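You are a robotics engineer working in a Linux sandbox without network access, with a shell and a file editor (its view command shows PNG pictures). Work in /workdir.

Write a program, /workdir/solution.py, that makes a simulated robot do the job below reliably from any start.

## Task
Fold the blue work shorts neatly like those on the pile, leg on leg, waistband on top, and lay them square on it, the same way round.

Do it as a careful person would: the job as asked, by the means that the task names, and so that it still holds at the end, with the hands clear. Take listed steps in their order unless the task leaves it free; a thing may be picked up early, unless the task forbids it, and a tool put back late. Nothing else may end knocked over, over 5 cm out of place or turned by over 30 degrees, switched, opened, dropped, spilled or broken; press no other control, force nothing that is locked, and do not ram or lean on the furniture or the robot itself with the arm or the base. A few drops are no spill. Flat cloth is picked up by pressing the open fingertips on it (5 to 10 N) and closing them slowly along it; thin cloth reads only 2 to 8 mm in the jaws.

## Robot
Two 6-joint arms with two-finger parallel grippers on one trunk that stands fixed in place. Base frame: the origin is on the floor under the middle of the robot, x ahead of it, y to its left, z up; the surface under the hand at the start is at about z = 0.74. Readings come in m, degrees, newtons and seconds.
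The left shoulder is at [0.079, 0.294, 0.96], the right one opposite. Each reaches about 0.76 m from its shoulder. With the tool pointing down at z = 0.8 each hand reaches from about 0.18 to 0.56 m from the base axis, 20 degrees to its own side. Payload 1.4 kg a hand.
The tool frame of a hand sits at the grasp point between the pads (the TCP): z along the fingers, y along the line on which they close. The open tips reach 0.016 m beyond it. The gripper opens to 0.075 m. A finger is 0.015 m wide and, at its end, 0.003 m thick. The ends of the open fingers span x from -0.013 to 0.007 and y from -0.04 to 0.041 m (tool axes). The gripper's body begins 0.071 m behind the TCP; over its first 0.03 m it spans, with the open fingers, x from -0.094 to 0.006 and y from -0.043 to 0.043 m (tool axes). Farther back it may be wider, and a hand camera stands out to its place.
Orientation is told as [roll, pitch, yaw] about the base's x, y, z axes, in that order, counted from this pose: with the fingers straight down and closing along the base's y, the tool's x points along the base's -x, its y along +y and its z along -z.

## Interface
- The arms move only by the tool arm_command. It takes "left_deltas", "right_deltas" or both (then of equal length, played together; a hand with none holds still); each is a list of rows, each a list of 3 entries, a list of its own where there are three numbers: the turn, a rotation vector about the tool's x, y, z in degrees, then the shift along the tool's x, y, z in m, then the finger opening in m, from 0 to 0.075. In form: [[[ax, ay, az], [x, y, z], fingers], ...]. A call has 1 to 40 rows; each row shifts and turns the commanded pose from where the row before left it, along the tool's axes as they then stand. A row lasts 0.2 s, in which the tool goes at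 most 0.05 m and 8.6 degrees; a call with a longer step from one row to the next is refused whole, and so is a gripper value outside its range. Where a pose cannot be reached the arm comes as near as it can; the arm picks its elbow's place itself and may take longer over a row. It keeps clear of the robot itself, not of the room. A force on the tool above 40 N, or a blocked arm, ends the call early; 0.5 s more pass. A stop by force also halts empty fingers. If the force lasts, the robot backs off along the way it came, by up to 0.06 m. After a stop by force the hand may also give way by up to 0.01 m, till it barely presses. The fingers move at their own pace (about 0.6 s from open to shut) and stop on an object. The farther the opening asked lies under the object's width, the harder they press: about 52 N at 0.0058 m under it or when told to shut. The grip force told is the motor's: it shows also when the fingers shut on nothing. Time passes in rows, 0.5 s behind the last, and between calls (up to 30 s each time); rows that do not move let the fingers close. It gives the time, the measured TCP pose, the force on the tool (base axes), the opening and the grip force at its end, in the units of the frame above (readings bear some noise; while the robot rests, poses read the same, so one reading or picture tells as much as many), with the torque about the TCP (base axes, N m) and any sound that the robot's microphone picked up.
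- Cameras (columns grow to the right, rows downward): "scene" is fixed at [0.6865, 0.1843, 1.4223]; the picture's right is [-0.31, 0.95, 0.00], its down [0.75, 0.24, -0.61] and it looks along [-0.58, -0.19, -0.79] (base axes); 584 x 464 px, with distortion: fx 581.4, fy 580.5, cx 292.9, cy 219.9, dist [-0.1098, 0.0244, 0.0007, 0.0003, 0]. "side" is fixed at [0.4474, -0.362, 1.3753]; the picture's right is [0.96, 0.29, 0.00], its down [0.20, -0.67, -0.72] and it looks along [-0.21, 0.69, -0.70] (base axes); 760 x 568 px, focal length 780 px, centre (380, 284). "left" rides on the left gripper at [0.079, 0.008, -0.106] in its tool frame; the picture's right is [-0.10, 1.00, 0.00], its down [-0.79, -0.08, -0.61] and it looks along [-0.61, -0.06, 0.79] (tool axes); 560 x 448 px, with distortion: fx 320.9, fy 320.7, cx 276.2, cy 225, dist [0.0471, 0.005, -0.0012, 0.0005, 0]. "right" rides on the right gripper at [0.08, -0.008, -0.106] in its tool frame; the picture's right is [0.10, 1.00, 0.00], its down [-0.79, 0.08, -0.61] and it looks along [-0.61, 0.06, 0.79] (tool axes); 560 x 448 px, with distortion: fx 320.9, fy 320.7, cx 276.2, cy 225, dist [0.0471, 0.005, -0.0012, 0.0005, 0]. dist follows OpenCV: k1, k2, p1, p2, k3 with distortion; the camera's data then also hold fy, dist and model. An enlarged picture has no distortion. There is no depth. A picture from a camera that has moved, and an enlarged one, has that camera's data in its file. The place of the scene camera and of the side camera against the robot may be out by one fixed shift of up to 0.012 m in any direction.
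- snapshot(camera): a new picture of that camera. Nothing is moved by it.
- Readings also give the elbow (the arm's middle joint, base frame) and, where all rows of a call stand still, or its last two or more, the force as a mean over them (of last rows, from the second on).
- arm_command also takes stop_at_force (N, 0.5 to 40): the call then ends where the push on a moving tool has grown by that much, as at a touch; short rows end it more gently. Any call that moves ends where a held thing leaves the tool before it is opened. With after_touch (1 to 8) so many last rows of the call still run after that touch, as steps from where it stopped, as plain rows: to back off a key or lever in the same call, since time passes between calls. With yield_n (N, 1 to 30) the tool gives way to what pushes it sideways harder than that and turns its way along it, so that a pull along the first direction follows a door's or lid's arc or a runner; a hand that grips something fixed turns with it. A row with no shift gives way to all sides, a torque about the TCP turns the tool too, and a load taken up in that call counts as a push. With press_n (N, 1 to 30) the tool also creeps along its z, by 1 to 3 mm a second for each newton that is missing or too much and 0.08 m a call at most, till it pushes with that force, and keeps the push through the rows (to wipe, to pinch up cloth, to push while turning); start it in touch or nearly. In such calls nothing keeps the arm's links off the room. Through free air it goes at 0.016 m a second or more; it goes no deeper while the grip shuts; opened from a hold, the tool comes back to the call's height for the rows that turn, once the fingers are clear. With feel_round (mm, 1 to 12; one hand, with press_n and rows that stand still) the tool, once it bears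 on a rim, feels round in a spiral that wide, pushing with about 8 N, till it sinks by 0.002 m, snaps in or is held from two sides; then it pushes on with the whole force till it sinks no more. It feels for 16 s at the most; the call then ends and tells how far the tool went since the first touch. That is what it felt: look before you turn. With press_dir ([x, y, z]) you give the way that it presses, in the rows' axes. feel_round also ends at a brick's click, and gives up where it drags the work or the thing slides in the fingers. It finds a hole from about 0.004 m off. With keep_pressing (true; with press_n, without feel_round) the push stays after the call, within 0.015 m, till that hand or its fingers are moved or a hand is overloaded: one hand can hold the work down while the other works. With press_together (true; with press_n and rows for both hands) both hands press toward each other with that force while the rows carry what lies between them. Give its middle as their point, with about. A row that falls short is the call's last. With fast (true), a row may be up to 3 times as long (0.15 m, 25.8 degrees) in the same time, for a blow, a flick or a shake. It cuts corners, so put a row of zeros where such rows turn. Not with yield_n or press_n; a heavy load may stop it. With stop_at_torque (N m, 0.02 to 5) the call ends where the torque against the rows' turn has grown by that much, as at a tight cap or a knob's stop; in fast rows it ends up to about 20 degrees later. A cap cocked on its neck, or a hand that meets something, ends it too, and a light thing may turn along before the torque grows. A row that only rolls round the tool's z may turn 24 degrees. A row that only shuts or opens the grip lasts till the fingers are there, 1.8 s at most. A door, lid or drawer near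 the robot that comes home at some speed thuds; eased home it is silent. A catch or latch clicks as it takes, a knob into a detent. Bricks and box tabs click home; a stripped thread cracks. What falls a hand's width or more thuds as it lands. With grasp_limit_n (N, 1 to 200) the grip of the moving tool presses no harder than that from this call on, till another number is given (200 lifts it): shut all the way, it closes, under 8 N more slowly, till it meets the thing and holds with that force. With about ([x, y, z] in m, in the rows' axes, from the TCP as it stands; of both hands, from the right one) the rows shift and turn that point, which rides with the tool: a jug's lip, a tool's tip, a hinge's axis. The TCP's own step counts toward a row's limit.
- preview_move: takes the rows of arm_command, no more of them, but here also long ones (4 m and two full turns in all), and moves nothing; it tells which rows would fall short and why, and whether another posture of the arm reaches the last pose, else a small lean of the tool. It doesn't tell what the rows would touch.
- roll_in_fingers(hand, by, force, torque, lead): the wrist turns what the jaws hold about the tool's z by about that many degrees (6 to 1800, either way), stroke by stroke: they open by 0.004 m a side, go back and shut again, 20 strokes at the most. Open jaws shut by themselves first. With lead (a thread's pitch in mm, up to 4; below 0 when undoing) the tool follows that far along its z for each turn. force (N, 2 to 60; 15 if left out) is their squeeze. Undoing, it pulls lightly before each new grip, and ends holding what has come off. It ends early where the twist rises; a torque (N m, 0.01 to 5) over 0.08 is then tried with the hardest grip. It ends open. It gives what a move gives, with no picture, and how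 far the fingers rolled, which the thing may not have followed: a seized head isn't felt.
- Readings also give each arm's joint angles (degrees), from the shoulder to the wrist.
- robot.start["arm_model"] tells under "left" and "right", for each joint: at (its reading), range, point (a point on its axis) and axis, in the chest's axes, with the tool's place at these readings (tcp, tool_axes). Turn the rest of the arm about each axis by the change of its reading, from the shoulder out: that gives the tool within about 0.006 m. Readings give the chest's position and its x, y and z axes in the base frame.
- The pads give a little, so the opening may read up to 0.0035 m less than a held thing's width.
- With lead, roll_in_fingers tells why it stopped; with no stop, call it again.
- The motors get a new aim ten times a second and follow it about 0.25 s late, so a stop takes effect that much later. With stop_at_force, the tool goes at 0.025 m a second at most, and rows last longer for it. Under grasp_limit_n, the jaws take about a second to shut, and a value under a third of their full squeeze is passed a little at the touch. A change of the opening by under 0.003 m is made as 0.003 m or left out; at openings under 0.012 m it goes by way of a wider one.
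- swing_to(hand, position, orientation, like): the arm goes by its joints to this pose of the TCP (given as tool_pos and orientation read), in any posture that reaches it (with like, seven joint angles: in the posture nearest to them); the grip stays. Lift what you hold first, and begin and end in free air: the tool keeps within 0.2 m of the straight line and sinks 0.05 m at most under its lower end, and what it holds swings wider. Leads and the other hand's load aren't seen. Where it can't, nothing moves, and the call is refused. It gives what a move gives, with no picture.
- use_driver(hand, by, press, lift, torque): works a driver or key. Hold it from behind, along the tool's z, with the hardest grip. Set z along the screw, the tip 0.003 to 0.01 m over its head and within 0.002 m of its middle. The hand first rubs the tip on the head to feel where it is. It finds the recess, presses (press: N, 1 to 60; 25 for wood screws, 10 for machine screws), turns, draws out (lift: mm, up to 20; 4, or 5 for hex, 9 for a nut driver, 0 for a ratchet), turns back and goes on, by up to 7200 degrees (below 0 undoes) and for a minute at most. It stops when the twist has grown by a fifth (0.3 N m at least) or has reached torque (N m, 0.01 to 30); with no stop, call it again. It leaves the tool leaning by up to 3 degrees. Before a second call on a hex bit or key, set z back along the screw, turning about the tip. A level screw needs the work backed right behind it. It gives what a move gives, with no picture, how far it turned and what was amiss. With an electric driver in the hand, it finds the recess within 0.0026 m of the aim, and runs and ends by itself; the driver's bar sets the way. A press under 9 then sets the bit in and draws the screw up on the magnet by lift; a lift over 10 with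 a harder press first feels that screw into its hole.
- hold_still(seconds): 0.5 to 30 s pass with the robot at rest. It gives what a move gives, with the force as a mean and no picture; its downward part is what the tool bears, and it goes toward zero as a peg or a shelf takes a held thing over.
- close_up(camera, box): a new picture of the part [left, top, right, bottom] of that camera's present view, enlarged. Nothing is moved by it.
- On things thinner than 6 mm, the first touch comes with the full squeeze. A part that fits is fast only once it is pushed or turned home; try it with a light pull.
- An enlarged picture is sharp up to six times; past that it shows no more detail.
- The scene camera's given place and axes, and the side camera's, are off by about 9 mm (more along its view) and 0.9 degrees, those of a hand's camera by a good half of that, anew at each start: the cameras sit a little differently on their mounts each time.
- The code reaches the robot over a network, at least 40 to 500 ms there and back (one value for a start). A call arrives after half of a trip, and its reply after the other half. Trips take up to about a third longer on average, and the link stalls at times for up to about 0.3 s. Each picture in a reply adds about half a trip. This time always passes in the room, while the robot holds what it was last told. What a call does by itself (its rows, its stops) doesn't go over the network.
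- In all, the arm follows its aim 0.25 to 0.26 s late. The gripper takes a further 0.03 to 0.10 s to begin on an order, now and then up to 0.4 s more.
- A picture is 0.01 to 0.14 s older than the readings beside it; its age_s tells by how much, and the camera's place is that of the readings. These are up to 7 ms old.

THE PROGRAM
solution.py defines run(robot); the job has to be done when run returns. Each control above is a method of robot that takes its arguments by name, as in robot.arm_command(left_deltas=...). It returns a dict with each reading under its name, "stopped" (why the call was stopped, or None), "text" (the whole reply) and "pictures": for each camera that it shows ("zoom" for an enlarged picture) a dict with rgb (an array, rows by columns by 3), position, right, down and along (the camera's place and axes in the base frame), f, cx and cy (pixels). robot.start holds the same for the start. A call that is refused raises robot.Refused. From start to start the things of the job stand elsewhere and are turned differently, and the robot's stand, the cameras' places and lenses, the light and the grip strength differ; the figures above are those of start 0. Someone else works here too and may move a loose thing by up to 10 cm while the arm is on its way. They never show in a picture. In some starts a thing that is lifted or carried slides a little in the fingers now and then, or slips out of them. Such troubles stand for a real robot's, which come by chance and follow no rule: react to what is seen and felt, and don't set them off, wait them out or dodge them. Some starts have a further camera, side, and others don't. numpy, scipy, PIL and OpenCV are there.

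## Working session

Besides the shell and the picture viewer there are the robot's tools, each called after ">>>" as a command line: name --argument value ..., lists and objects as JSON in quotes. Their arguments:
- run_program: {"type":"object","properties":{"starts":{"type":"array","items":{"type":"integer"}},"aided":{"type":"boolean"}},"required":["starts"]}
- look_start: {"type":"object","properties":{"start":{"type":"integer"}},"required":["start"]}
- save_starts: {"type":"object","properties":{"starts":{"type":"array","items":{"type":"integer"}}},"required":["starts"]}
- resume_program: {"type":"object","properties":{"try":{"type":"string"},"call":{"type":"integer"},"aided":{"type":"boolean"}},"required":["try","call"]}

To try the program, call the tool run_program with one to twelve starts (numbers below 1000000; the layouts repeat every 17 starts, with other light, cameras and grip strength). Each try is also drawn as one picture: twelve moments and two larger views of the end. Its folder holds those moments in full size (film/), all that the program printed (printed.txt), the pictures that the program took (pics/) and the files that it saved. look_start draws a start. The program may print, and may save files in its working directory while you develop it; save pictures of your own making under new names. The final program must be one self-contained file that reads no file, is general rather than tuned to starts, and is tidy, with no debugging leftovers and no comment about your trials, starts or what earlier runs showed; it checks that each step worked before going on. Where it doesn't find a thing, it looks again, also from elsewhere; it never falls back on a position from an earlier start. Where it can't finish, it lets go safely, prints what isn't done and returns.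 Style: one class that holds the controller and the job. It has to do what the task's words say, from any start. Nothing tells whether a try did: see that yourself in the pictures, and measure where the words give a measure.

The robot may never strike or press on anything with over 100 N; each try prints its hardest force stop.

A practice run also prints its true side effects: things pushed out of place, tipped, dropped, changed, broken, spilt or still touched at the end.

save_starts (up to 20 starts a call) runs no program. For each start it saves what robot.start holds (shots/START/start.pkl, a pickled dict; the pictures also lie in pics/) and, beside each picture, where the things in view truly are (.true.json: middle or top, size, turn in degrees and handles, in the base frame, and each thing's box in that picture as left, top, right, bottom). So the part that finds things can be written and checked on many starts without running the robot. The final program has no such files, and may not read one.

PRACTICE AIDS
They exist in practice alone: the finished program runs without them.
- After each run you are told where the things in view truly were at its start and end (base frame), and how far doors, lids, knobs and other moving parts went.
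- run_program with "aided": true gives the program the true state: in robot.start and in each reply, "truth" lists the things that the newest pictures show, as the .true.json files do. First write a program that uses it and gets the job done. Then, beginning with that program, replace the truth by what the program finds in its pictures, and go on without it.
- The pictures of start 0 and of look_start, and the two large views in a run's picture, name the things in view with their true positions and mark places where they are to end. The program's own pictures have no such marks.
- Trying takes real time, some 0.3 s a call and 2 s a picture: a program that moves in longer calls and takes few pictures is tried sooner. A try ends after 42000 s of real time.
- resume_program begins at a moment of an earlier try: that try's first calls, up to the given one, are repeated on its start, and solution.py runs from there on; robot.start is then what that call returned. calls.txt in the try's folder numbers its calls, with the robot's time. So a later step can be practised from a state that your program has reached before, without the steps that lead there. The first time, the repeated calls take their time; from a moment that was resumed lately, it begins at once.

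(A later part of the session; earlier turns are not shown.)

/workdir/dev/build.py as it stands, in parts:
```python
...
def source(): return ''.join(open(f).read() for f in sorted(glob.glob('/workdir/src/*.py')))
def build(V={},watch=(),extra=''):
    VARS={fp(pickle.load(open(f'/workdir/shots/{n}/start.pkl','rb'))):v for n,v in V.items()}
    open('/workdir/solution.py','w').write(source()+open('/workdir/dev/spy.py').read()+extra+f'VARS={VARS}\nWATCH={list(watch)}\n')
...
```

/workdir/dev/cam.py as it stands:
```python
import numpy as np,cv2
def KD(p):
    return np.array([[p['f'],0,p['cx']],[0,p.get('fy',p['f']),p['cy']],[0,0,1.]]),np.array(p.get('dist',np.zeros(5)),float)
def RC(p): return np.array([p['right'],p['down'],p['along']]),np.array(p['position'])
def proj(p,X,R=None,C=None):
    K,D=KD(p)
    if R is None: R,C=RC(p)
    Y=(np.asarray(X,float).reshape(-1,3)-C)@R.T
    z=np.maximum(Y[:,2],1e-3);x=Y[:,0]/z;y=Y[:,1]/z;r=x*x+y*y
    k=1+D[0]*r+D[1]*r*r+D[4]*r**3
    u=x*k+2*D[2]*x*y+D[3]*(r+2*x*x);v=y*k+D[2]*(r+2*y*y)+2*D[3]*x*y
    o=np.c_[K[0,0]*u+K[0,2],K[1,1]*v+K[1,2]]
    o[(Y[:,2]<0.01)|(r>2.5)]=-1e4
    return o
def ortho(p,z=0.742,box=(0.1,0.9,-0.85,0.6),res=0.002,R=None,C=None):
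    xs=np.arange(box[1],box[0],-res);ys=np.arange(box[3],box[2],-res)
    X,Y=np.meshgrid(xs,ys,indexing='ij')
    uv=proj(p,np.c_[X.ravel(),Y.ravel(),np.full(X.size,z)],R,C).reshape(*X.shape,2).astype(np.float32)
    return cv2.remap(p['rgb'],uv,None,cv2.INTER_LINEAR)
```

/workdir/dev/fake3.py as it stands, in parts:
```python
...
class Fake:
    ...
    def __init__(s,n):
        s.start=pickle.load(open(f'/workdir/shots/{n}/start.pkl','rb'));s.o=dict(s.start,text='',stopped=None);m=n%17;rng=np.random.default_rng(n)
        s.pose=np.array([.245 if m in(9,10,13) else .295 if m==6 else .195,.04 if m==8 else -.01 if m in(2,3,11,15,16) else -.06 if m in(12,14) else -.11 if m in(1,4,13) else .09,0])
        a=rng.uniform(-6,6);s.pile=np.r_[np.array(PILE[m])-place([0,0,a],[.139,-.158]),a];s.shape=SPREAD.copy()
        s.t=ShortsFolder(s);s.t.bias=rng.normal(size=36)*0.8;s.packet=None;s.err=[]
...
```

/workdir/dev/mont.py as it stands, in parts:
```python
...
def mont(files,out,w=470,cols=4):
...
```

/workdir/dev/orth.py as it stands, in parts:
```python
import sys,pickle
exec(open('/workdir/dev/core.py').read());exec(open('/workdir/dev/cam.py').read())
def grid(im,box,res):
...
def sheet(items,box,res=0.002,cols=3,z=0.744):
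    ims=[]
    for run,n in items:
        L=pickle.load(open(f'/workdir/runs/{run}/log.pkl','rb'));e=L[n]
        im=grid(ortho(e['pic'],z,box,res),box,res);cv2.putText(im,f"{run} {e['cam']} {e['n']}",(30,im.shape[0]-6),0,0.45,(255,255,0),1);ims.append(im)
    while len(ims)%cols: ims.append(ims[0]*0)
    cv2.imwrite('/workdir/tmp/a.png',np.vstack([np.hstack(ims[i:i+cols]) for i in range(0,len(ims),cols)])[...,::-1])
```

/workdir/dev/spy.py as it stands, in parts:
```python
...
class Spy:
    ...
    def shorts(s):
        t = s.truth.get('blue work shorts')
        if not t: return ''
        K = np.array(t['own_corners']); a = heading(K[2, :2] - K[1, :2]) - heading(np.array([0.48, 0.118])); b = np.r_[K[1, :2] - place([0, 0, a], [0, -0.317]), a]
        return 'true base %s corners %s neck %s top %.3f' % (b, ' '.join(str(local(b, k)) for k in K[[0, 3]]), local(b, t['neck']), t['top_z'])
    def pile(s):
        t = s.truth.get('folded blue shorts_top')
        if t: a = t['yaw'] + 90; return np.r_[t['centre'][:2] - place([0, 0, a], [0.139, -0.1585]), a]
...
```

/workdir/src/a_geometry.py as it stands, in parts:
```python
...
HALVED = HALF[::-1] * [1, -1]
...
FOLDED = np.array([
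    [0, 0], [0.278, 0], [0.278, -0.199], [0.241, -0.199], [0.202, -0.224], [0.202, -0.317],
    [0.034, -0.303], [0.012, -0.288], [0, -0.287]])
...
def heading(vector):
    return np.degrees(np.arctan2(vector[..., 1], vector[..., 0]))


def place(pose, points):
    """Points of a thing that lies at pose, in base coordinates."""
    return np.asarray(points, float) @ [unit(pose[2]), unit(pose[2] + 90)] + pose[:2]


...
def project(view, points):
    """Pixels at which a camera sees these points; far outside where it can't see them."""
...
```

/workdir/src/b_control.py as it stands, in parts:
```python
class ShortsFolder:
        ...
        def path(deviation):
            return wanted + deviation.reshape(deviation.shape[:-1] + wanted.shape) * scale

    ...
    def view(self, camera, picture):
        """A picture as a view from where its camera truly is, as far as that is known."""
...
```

View /workdir/runs/015_start0/film.png

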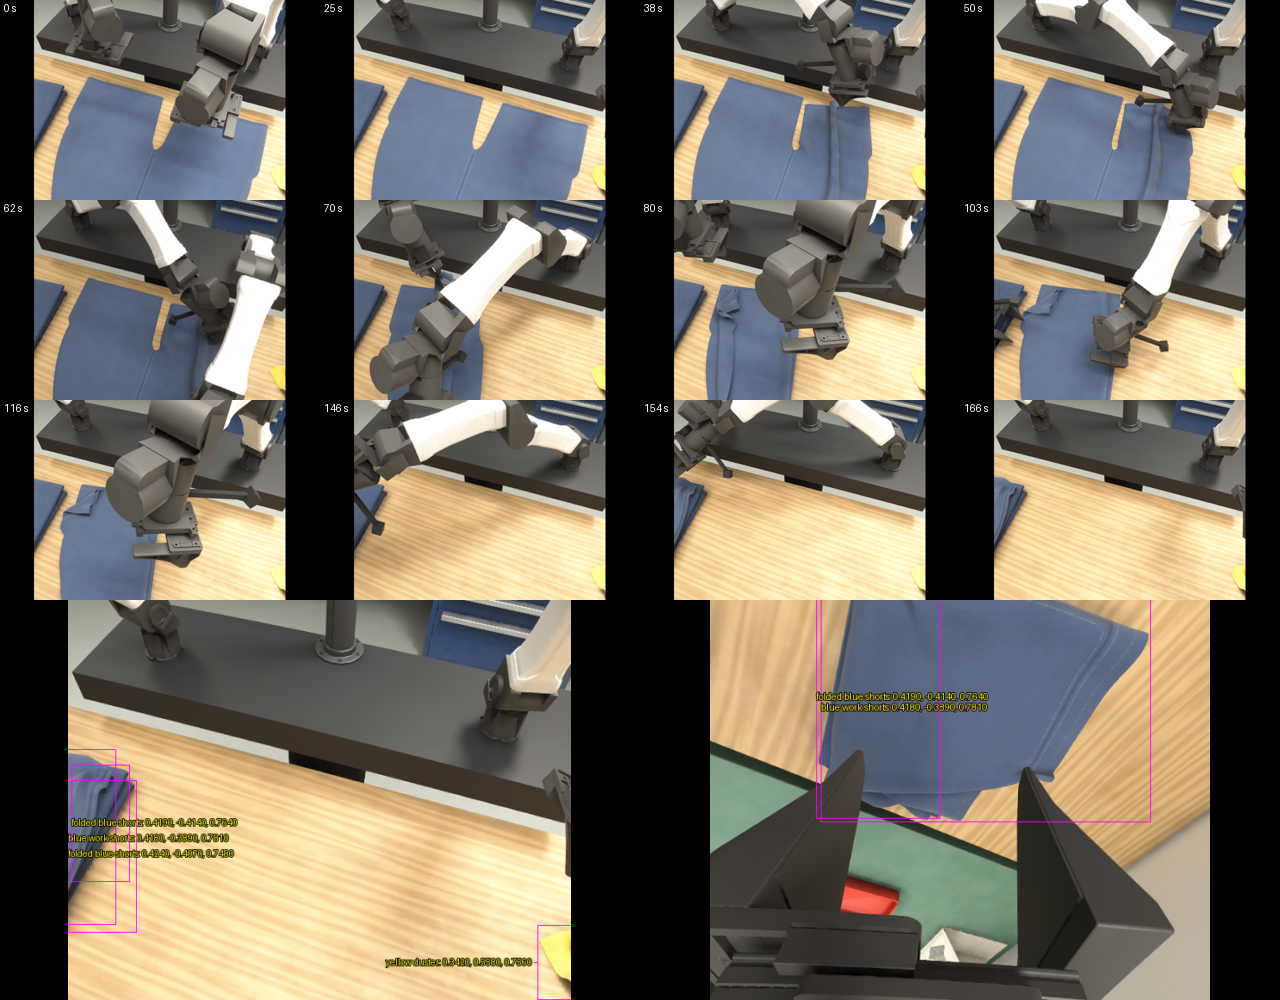

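```bash
cd /workdir && cat dev/mont.py dev/orth.py && cat > dev/stage.py <<'EOF'
"""stage.py W COLS batch starts tag:cam:k ... : k-th picture of that camera whose tag contains tag"""
import sys,pickle,cv2,numpy as np
sys.path.insert(0,'/workdir/dev');from mont import mont
ims=[]
for s in sys.argv[4].split(','):
    L=pickle.load(open(f'/workdir/runs/{sys.argv[3]}_start{s}/log.pkl','rb'))
    for a in sys.argv[5:]:
        tag,cam,k=a.split(':');E=[e for e in L if tag in e['tag'] and e['cam']==cam]
        try: e=E[int(k)];im=e['pic']['rgb'][...,::-1].copy();t=f"{s} {cam} #{e['n']}"
        except IndexError: im=np.zeros((448,560,3),np.uint8);t=s
        cv2.putText(im,t,(4,26),0,0.9,(0,0,255),2);ims.append(im)
mont(ims,'/workdir/tmp/a.png',int(sys.argv[1]),int(sys.argv[2]))
EOF
python3 dev/stage.py 400 4 015 0,2,7,5,11,8,1,4 "find_halved:right:0" "find_halved:right:1"
```

```text
import sys,cv2,numpy as np,glob,os
def mont(files,out,w=470,cols=4):
    ims=[]
    for f in files:
        im=cv2.imread(f) if isinstance(f,str) else f
        h=int(w*0.8); s=min(w/im.shape[1],h/im.shape[0])
        im=cv2.resize(im,None,fx=s,fy=s,interpolation=cv2.INTER_AREA)
        t=np.zeros((h,w,3),np.uint8);t[:im.shape[0],:im.shape[1]]=im[:h,:w]
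        if isinstance(f,str): cv2.putText(t,os.path.basename(f)[:-4],(4,16),0,0.5,(0,0,255),1)
        ims.append(t)
    while len(ims)%cols: ims.append(ims[0]*0)
    cv2.imwrite(out,np.vstack([np.hstack(ims[i:i+cols]) for i in range(0,len(ims),cols)]))
if __name__=='__main__':
    mont(sys.argv[3:],'/workdir/tmp/a.png',int(sys.argv[1]),int(sys.argv[2]))
import sys,pickle
exec(open('/workdir/dev/core.py').read());exec(open('/workdir/dev/cam.py').read())
def grid(im,box,res):
    im=np.ascontiguousarray(im)
    for x in np.arange(np.ceil(box[0]*10)/10,box[1],0.1):
        r=min(int((box[1]-x)/res),im.shape[0]-1);im[r,::3]=(255,0,0);cv2.putText(im,'%.1f'%x,(2,r-2),0,0.4,(255,0,0),1)
    for y in np.arange(np.ceil(box[2]*10)/10,box[3],0.1):
        c=min(int((box[3]-y)/res),im.shape[1]-1);im[::3,c]=(255,0,0);cv2.putText(im,'%.1f'%y,(c+2,12),0,0.4,(255,0,0),1)
    return im
def sheet(items,box,res=0.002,cols=3,z=0.744):
    ims=[]
    for run,n in items:
        L=pickle.load(open(f'/workdir/runs/{run}/log.pkl','rb'));e=L[n]
        im=grid(ortho(e['pic'],z,box,res),box,res);cv2.putText(im,f"{run} {e['cam']} {e['n']}",(30,im.shape[0]-6),0,0.45,(255,255,0),1);ims.append(im)
    while len(ims)%cols: ims.append(ims[0]*0)
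    cv2.imwrite('/workdir/tmp/a.png',np.vstack([np.hstack(ims[i:i+cols]) for i in range(0,len(ims),cols)])[...,::-1])
```

View /workdir/tmp/a.png

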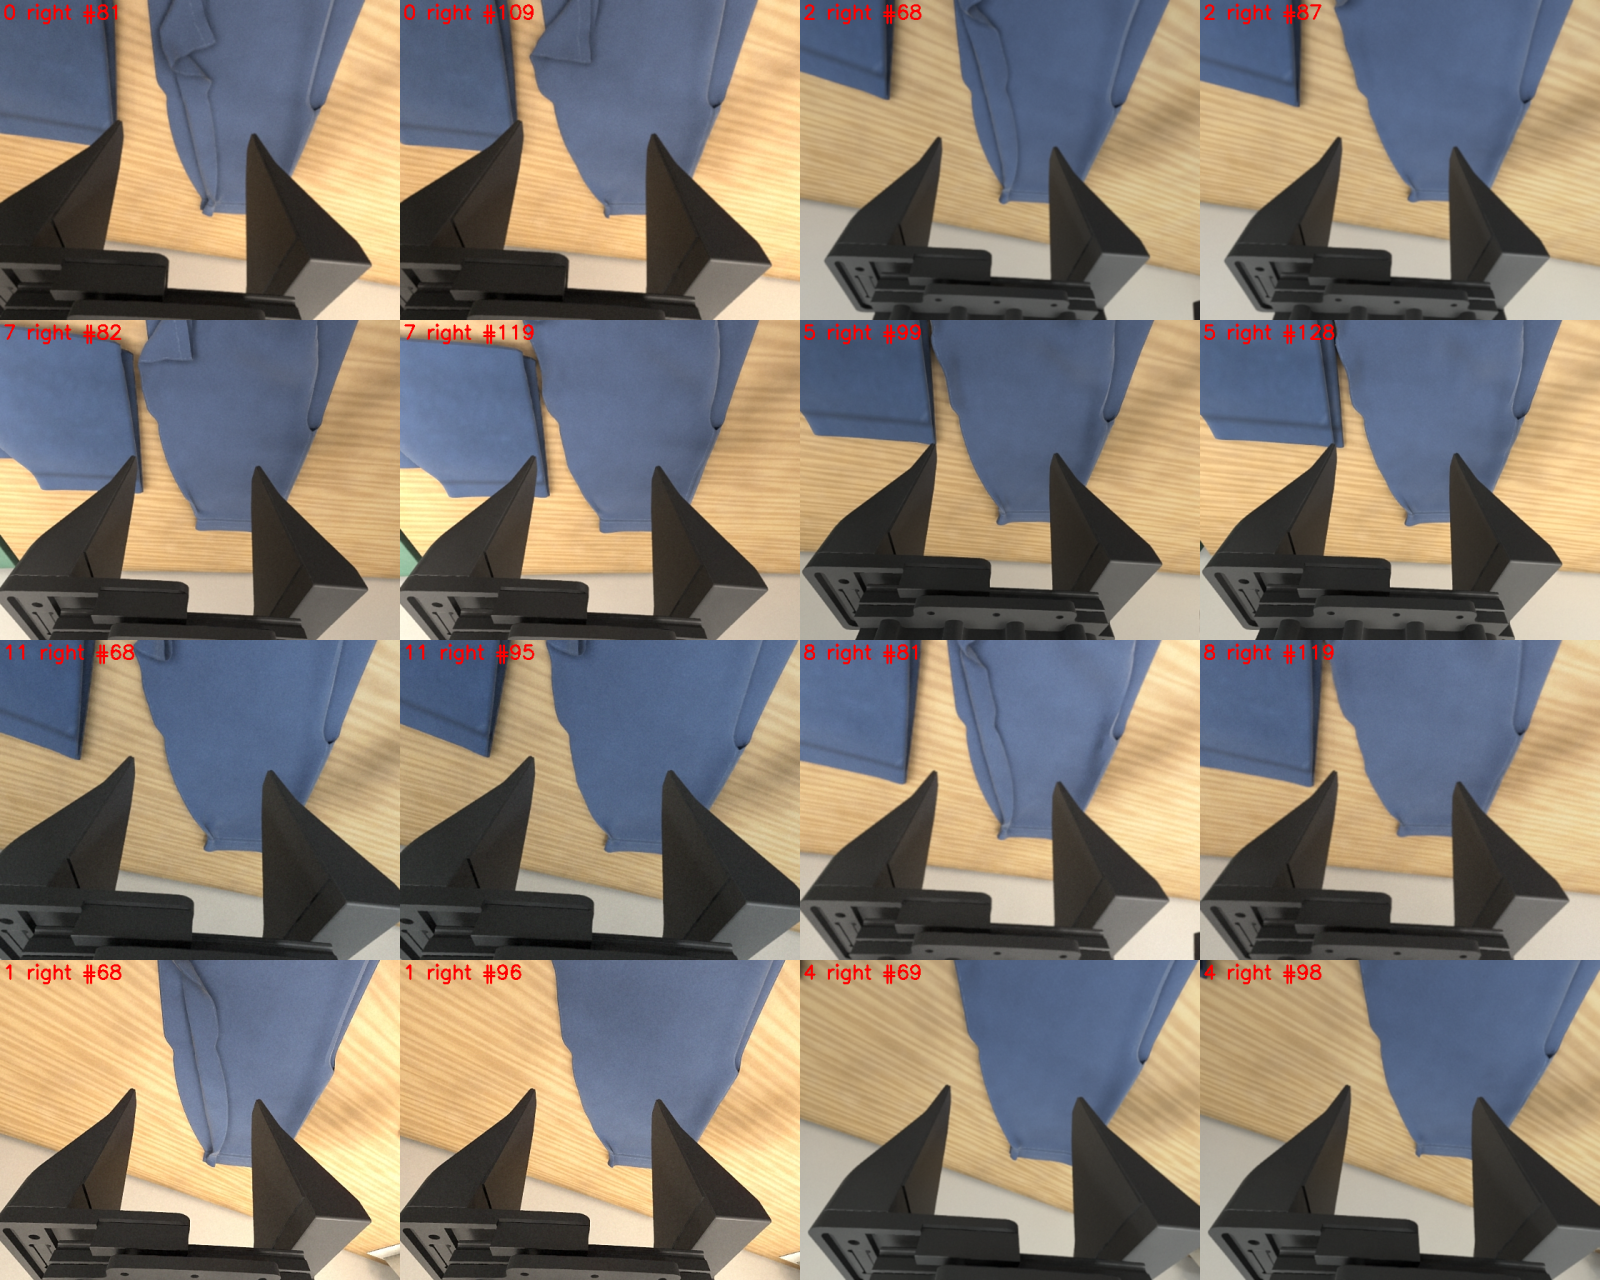

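```bash
cd /workdir && cat > dev/top.py <<'EOF'
"""calibrated top-down pictures from log.pkl"""
import sys,pickle
sys.path.insert(0,'/workdir/dev');import build
exec(build.source())
class R: pass
def load(run): return pickle.load(open(f'/workdir/runs/{run.replace("_","_start")}/log.pkl','rb'))
_A={}
def ctl(run,e):
    r=R();n=run.split('_')[1]
    r.start=pickle.load(open(f'/workdir/shots/{n}/start.pkl','rb')) if 'first' not in e else e['first']
    c=ShortsFolder(r);c.last=e['read'];c.bias=e['bias'];c.mount=e['mount'];c.pile=e['pile'];return c
def vw(run,e):
    v=ctl(run,e).view(e['cam'],e['pic']);v.rgb=e['pic']['rgb'];return v
def ortho(v,pose,box,res,z):
    us=np.arange(box[1],box[0],-res);vs=np.arange(box[3],box[2],-res)
    G=np.stack(np.meshgrid(us,vs,indexing='ij'),-1).reshape(-1,2)
    P=project(v,np.c_[place(pose,G),np.full(len(G),z)]).reshape(len(us),len(vs),2).astype(np.float32)
    return cv2.remap(v.rgb,P[...,0],P[...,1],cv2.INTER_LINEAR)
def draw(im,pts,box,res,col=(255,0,0)):
    p=np.c_[(box[3]-pts[:,1])/res,(box[1]-pts[:,0])/res]
    cv2.polylines(im,[np.round(p).astype(np.int32)],True,col,1,cv2.LINE_AA)
def truth(e,name): return [t for t in e['truth'] if t['name']==name]
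def true_base(e):
    t=truth(e,'blue work shorts')[0];K=np.array(t['own_corners']); a = heading(K[2, :2] - K[1, :2]) - heading(np.array([0.48, 0.118])); return np.r_[K[1, :2] - place([0, 0, a], [0, -0.317]), a]
def true_pile(e):
    t=max(truth(e,'folded blue shorts'),key=lambda t:t['centre'][2]);a=t['yaw']+90;return np.r_[t['centre'][:2]-place([0,0,a],[0.139,-0.1585]),a]
def boost(im):
    f=im.astype(np.float32);b=(f[...,2]-f[...,0])/(f[...,2]+f[...,0]+10)>0.1
    if b.sum()<100: return im
    g=f.mean(2);m=cv2.GaussianBlur(g*b,(0,0),25)/(cv2.GaussianBlur(b.astype(np.float32),(0,0),25)+1e-3)
    o=f.copy();o[b]=np.clip(150+(cv2.GaussianBlur(g,(0,0),0.7)/(m+1)-1)[b,None]*450,0,255)*[0.8,0.9,1];return o.astype(np.uint8)
def sheet(ims,cols,out='/workdir/tmp/a.png'):
    while len(ims)%cols: ims.append(ims[0]*0)
    cv2.imwrite(out,np.vstack([np.hstack(ims[i:i+cols]) for i in range(0,len(ims),cols)])[...,::-1])
def tile(run,e,kind,res=0.0015):
    v=vw(run,e)
    if kind=='h': pose,box,z,out=true_base(e),(-0.05,0.53,-0.37,0.06),0.746,HALVED
    else: pose,box,z,out=true_pile(e),(-0.07,0.35,-0.38,0.07),0.787,FOLDED
    im=np.ascontiguousarray(boost(ortho(v,pose,box,res,z)));draw(im,out,box,res)
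    cv2.putText(im,f"{run} {e['cam']} #{e['n']}",(4,14),0,0.5,(255,0,255),1,cv2.LINE_AA);return im
if __name__=='__main__':
    kind,res,cols,batch,starts=sys.argv[1:6];ims=[]
    for s in starts.split(','):
        run=batch+'_'+s;L=load(run)
        for a in sys.argv[6:]:
            tag,cam,k=a.split(':');E=[e for e in L if tag in e['tag'] and e['cam']==cam]
            try: ims.append(tile(run,E[int(k)],kind,float(res)))
            except IndexError: ims.append(tile(run,L[-1],kind,float(res))*0)
    sheet(ims,int(cols))
EOF
OMP_NUM_THREADS=1 python3 dev/top.py h 0.0016 6 015 0,2,7,5,11,8,1,4,13,14,15 find_halved:scene:0 find_halved:scene:1
```

```text
(no output)
```

View /workdir/tmp/a.png

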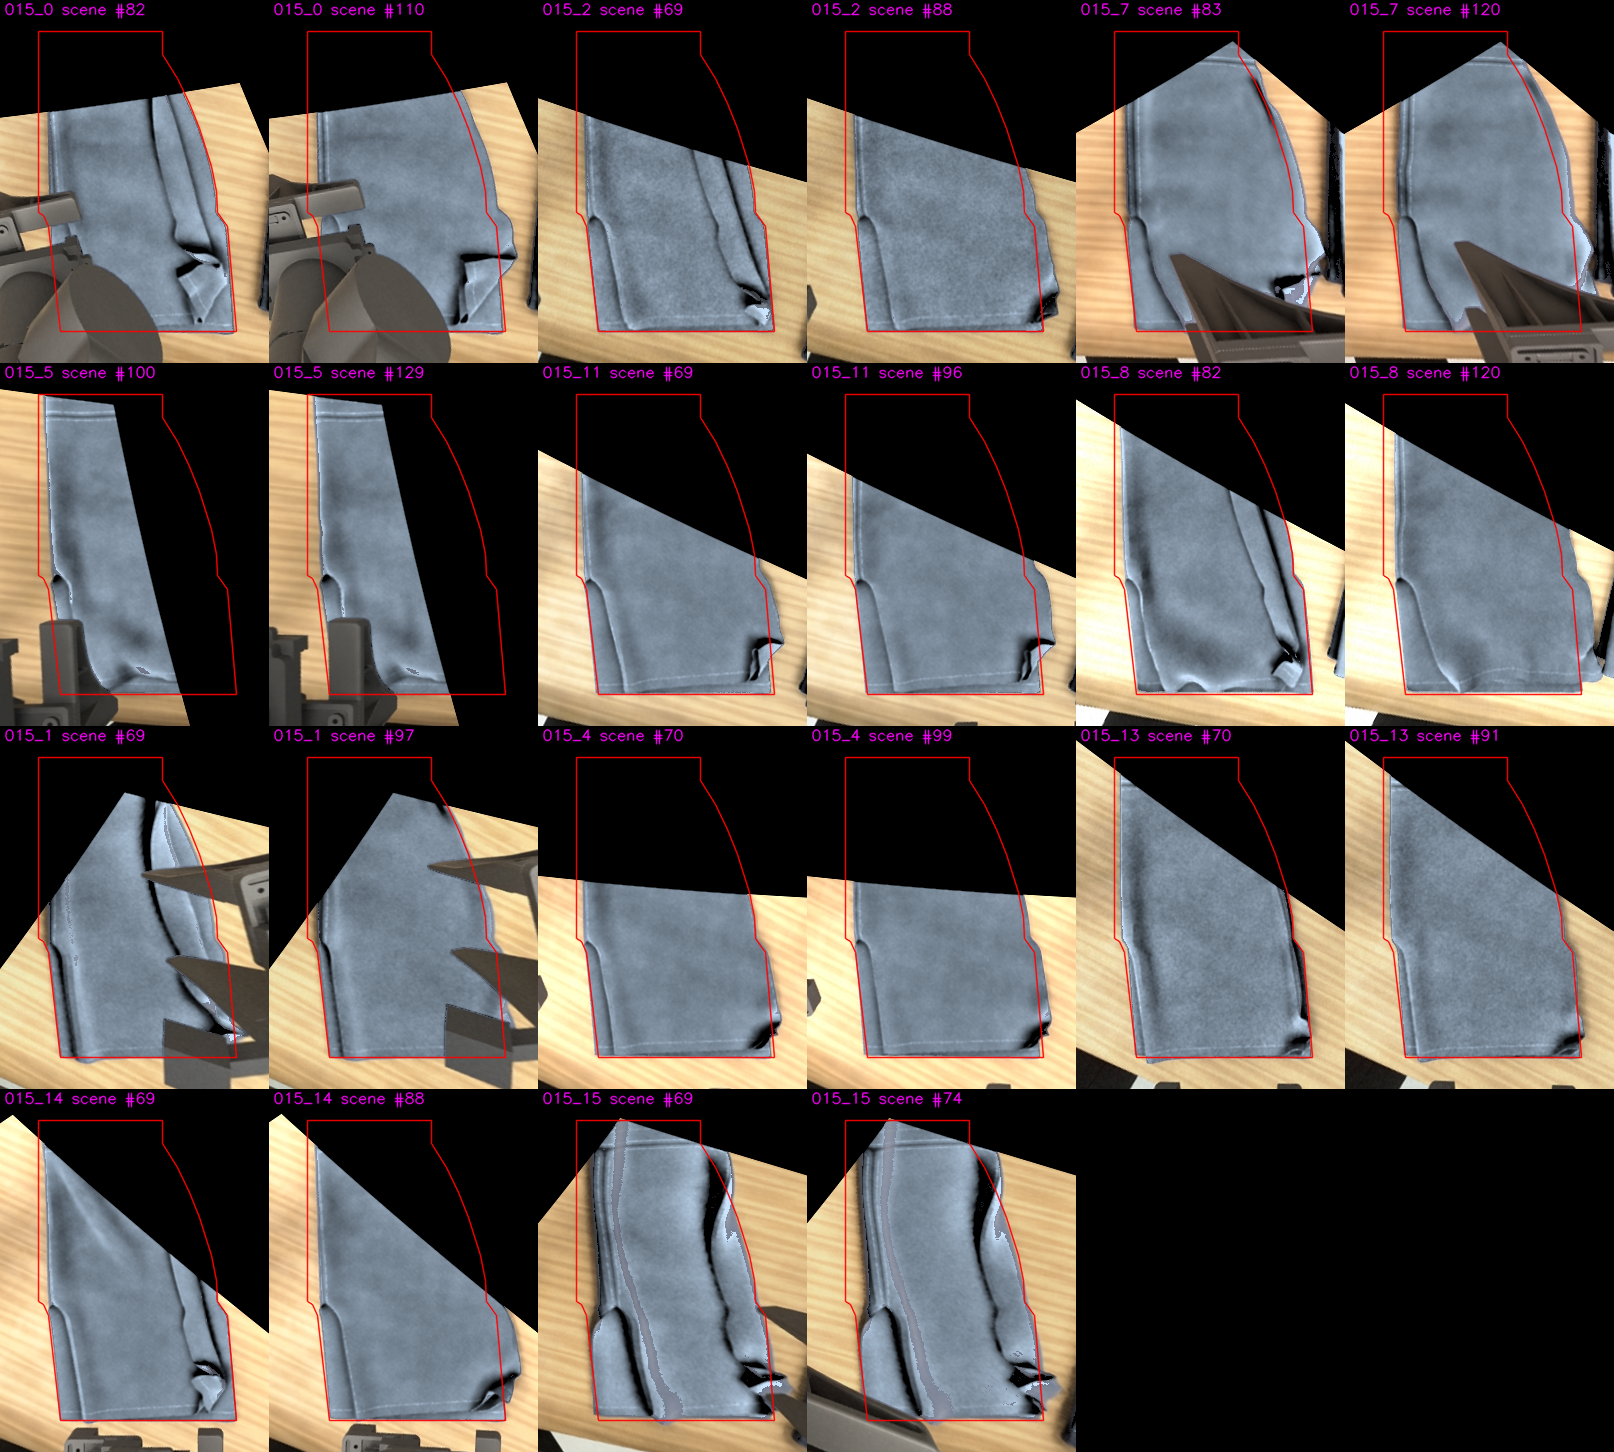

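```bash
cd /workdir && OMP_NUM_THREADS=1 python3 dev/top.py p 0.0013 5 015 0,2,7,5,11,8,1,4,13 run:right:-1 run:side:-1 && cp tmp/a.png tmp/b.png && python3 - <<'EOF'
import json,glob
t=json.load(open(glob.glob('/workdir/shots/0/pics/*side*.true.json')[0]))
for x in (t if isinstance(t,list) else t['things']): print(x)
EOF
```

```text
{'name': 'blue work shorts', 'centre': [0.433, 0.09, 0.743], 'corners': [[0.195, 0.407, 0.746], [0.195, -0.227, 0.746], [0.675, -0.108, 0.747], [0.674, 0.285, 0.751]], 'top_z': 0.758, 'own_corners': [[0.195, 0.407, 0.746], [0.195, -0.227, 0.746], [0.675, -0.108, 0.747], [0.674, 0.285, 0.751]], 'lies_open': 1.0, 'neck': [0.675, 0.09, 0.742], 'box': [171, 202, 759, 568]}
{'name': 'yellow duster', 'centre': [0.342, 0.558, 0.756], 'corners': [[0.325, 0.656, 0.772], [0.343, 0.424, 0.741], [0.389, 0.457, 0.746], [0.416, 0.662, 0.752]], 'top_z': 0.787, 'own_corners': [[0.371, 0.53, 0.743], [0.343, 0.424, 0.741], [0.267, 0.576, 0.766], [0.403, 0.657, 0.741]], 'lies_open': 0.28, 'box': [464, 158, 520, 220]}
{'name': 'folded blue shorts', 'centre': [0.419, -0.413, 0.764], 'size': [0.317, 0.278, 0.016], 'yaw': -84.0, 'tilt': 0, 'foot_top_z': [0.756, 0.772]}
{'name': 'folded blue shorts', 'centre': [0.424, -0.407, 0.748], 'size': [0.317, 0.278, 0.016], 'yaw': -87.0, 'tilt': 0, 'foot_top_z': [0.74, 0.756]}
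```

View /workdir/tmp/b.png

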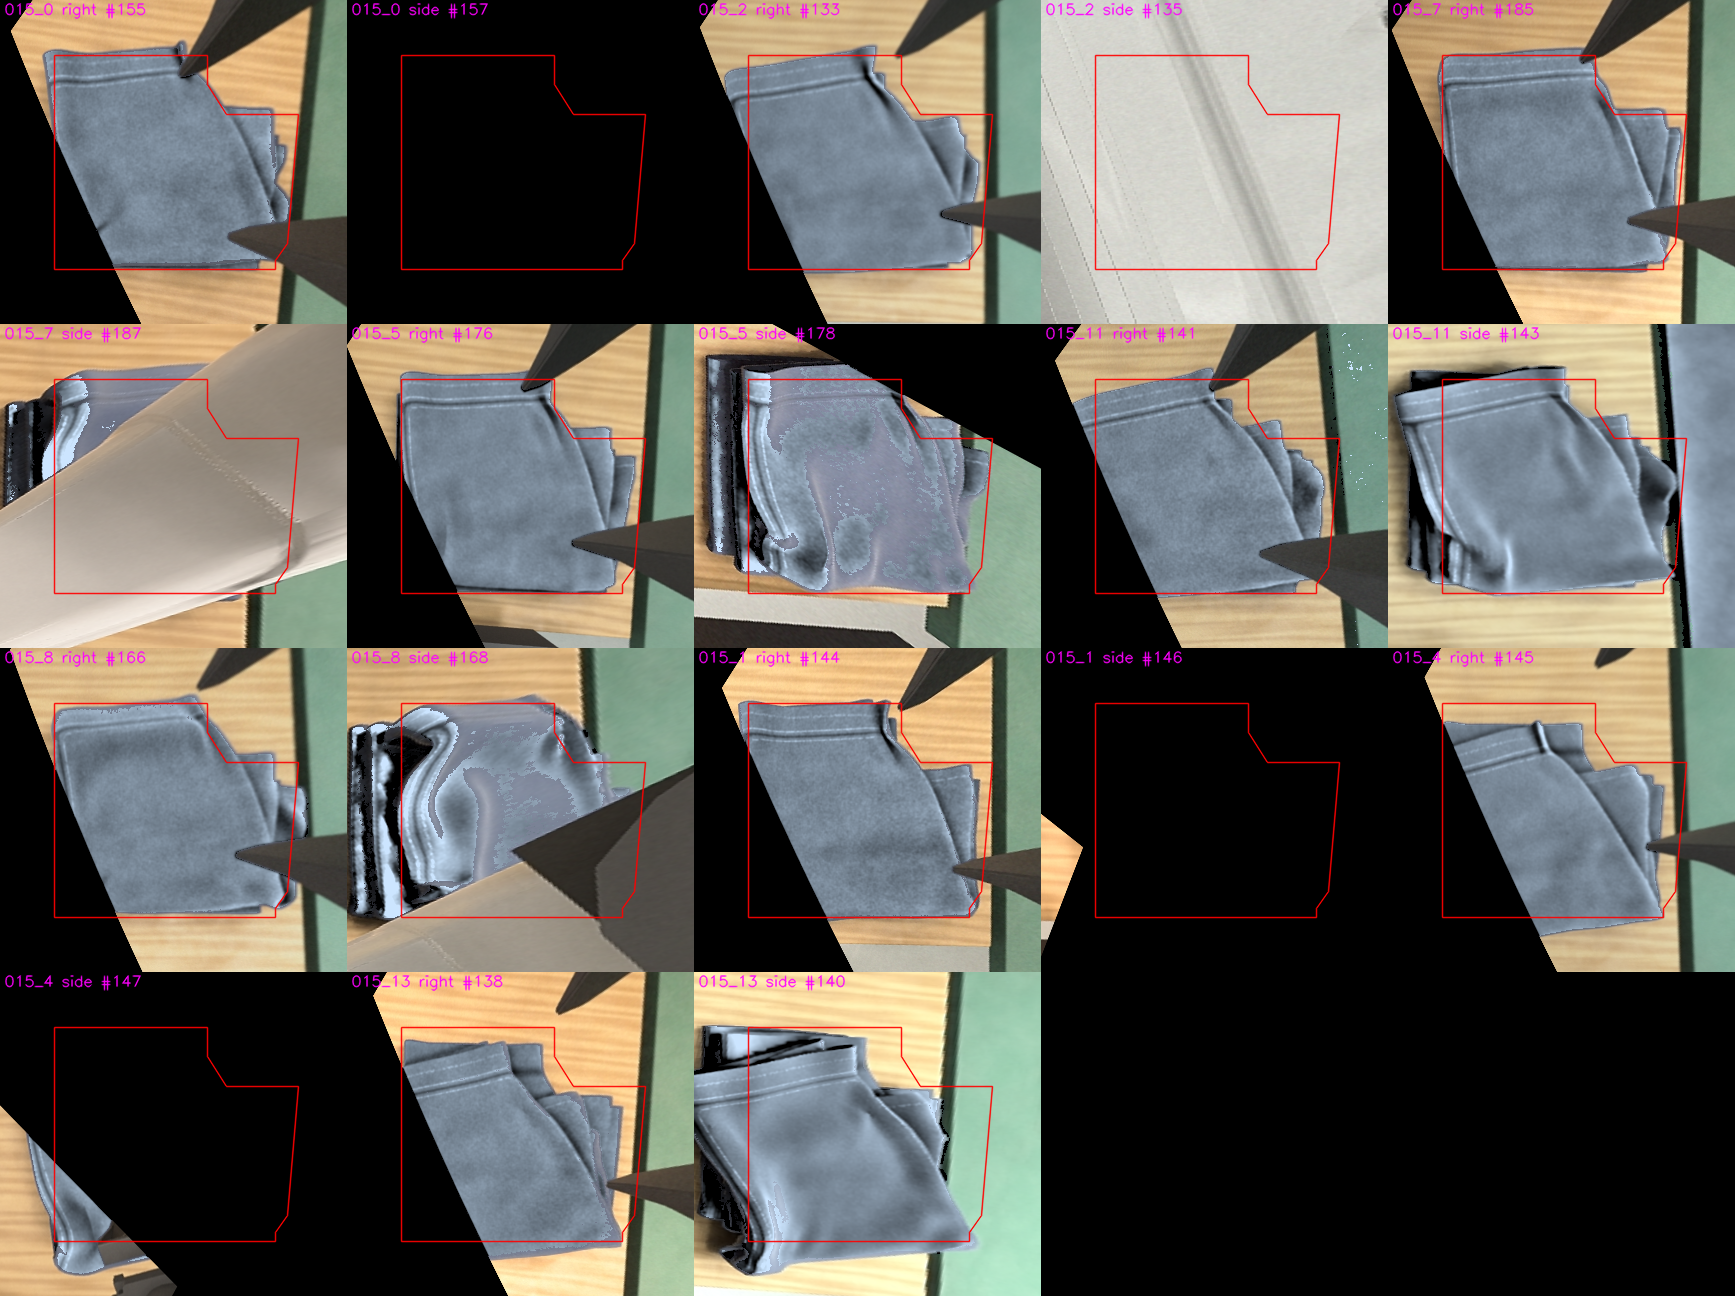

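```bash
cd /workdir && python3 - <<'EOF'
import sys;sys.path.insert(0,'dev')
from top import *
ims=[]
for s in (0,2,7,5,11,8,1,4,13):
    run=f'015_{s}';L=load(run);p=true_pile(L[-1])
    for cam in('scene','side','left'):
        for e in [e for e in L if e['cam']==cam][-1:]:
            v=vw(run,e);P=project(v,np.c_[place(p,FOLDED),np.full(len(FOLDED),0.78)]);h,w=v.rgb.shape[:2]
            ins=((P>0)&(P<[w,h])).all(1).mean()
            if ins>0.4:
                lo=np.clip(P.min(0)-30,0,[w,h]).astype(int);hi=np.clip(P.max(0)+30,0,[w,h]).astype(int)
                im=v.rgb[lo[1]:hi[1],lo[0]:hi[0],::-1].copy();im=cv2.resize(im,None,fx=2,fy=2,interpolation=cv2.INTER_CUBIC);cv2.putText(im,f'{s} {cam}',(4,22),0,0.7,(0,0,255),2);ims.append(im)
from mont import mont
mont(ims,'tmp/a.png',520,3);print(len(ims))
EOF
```

```text
16
```

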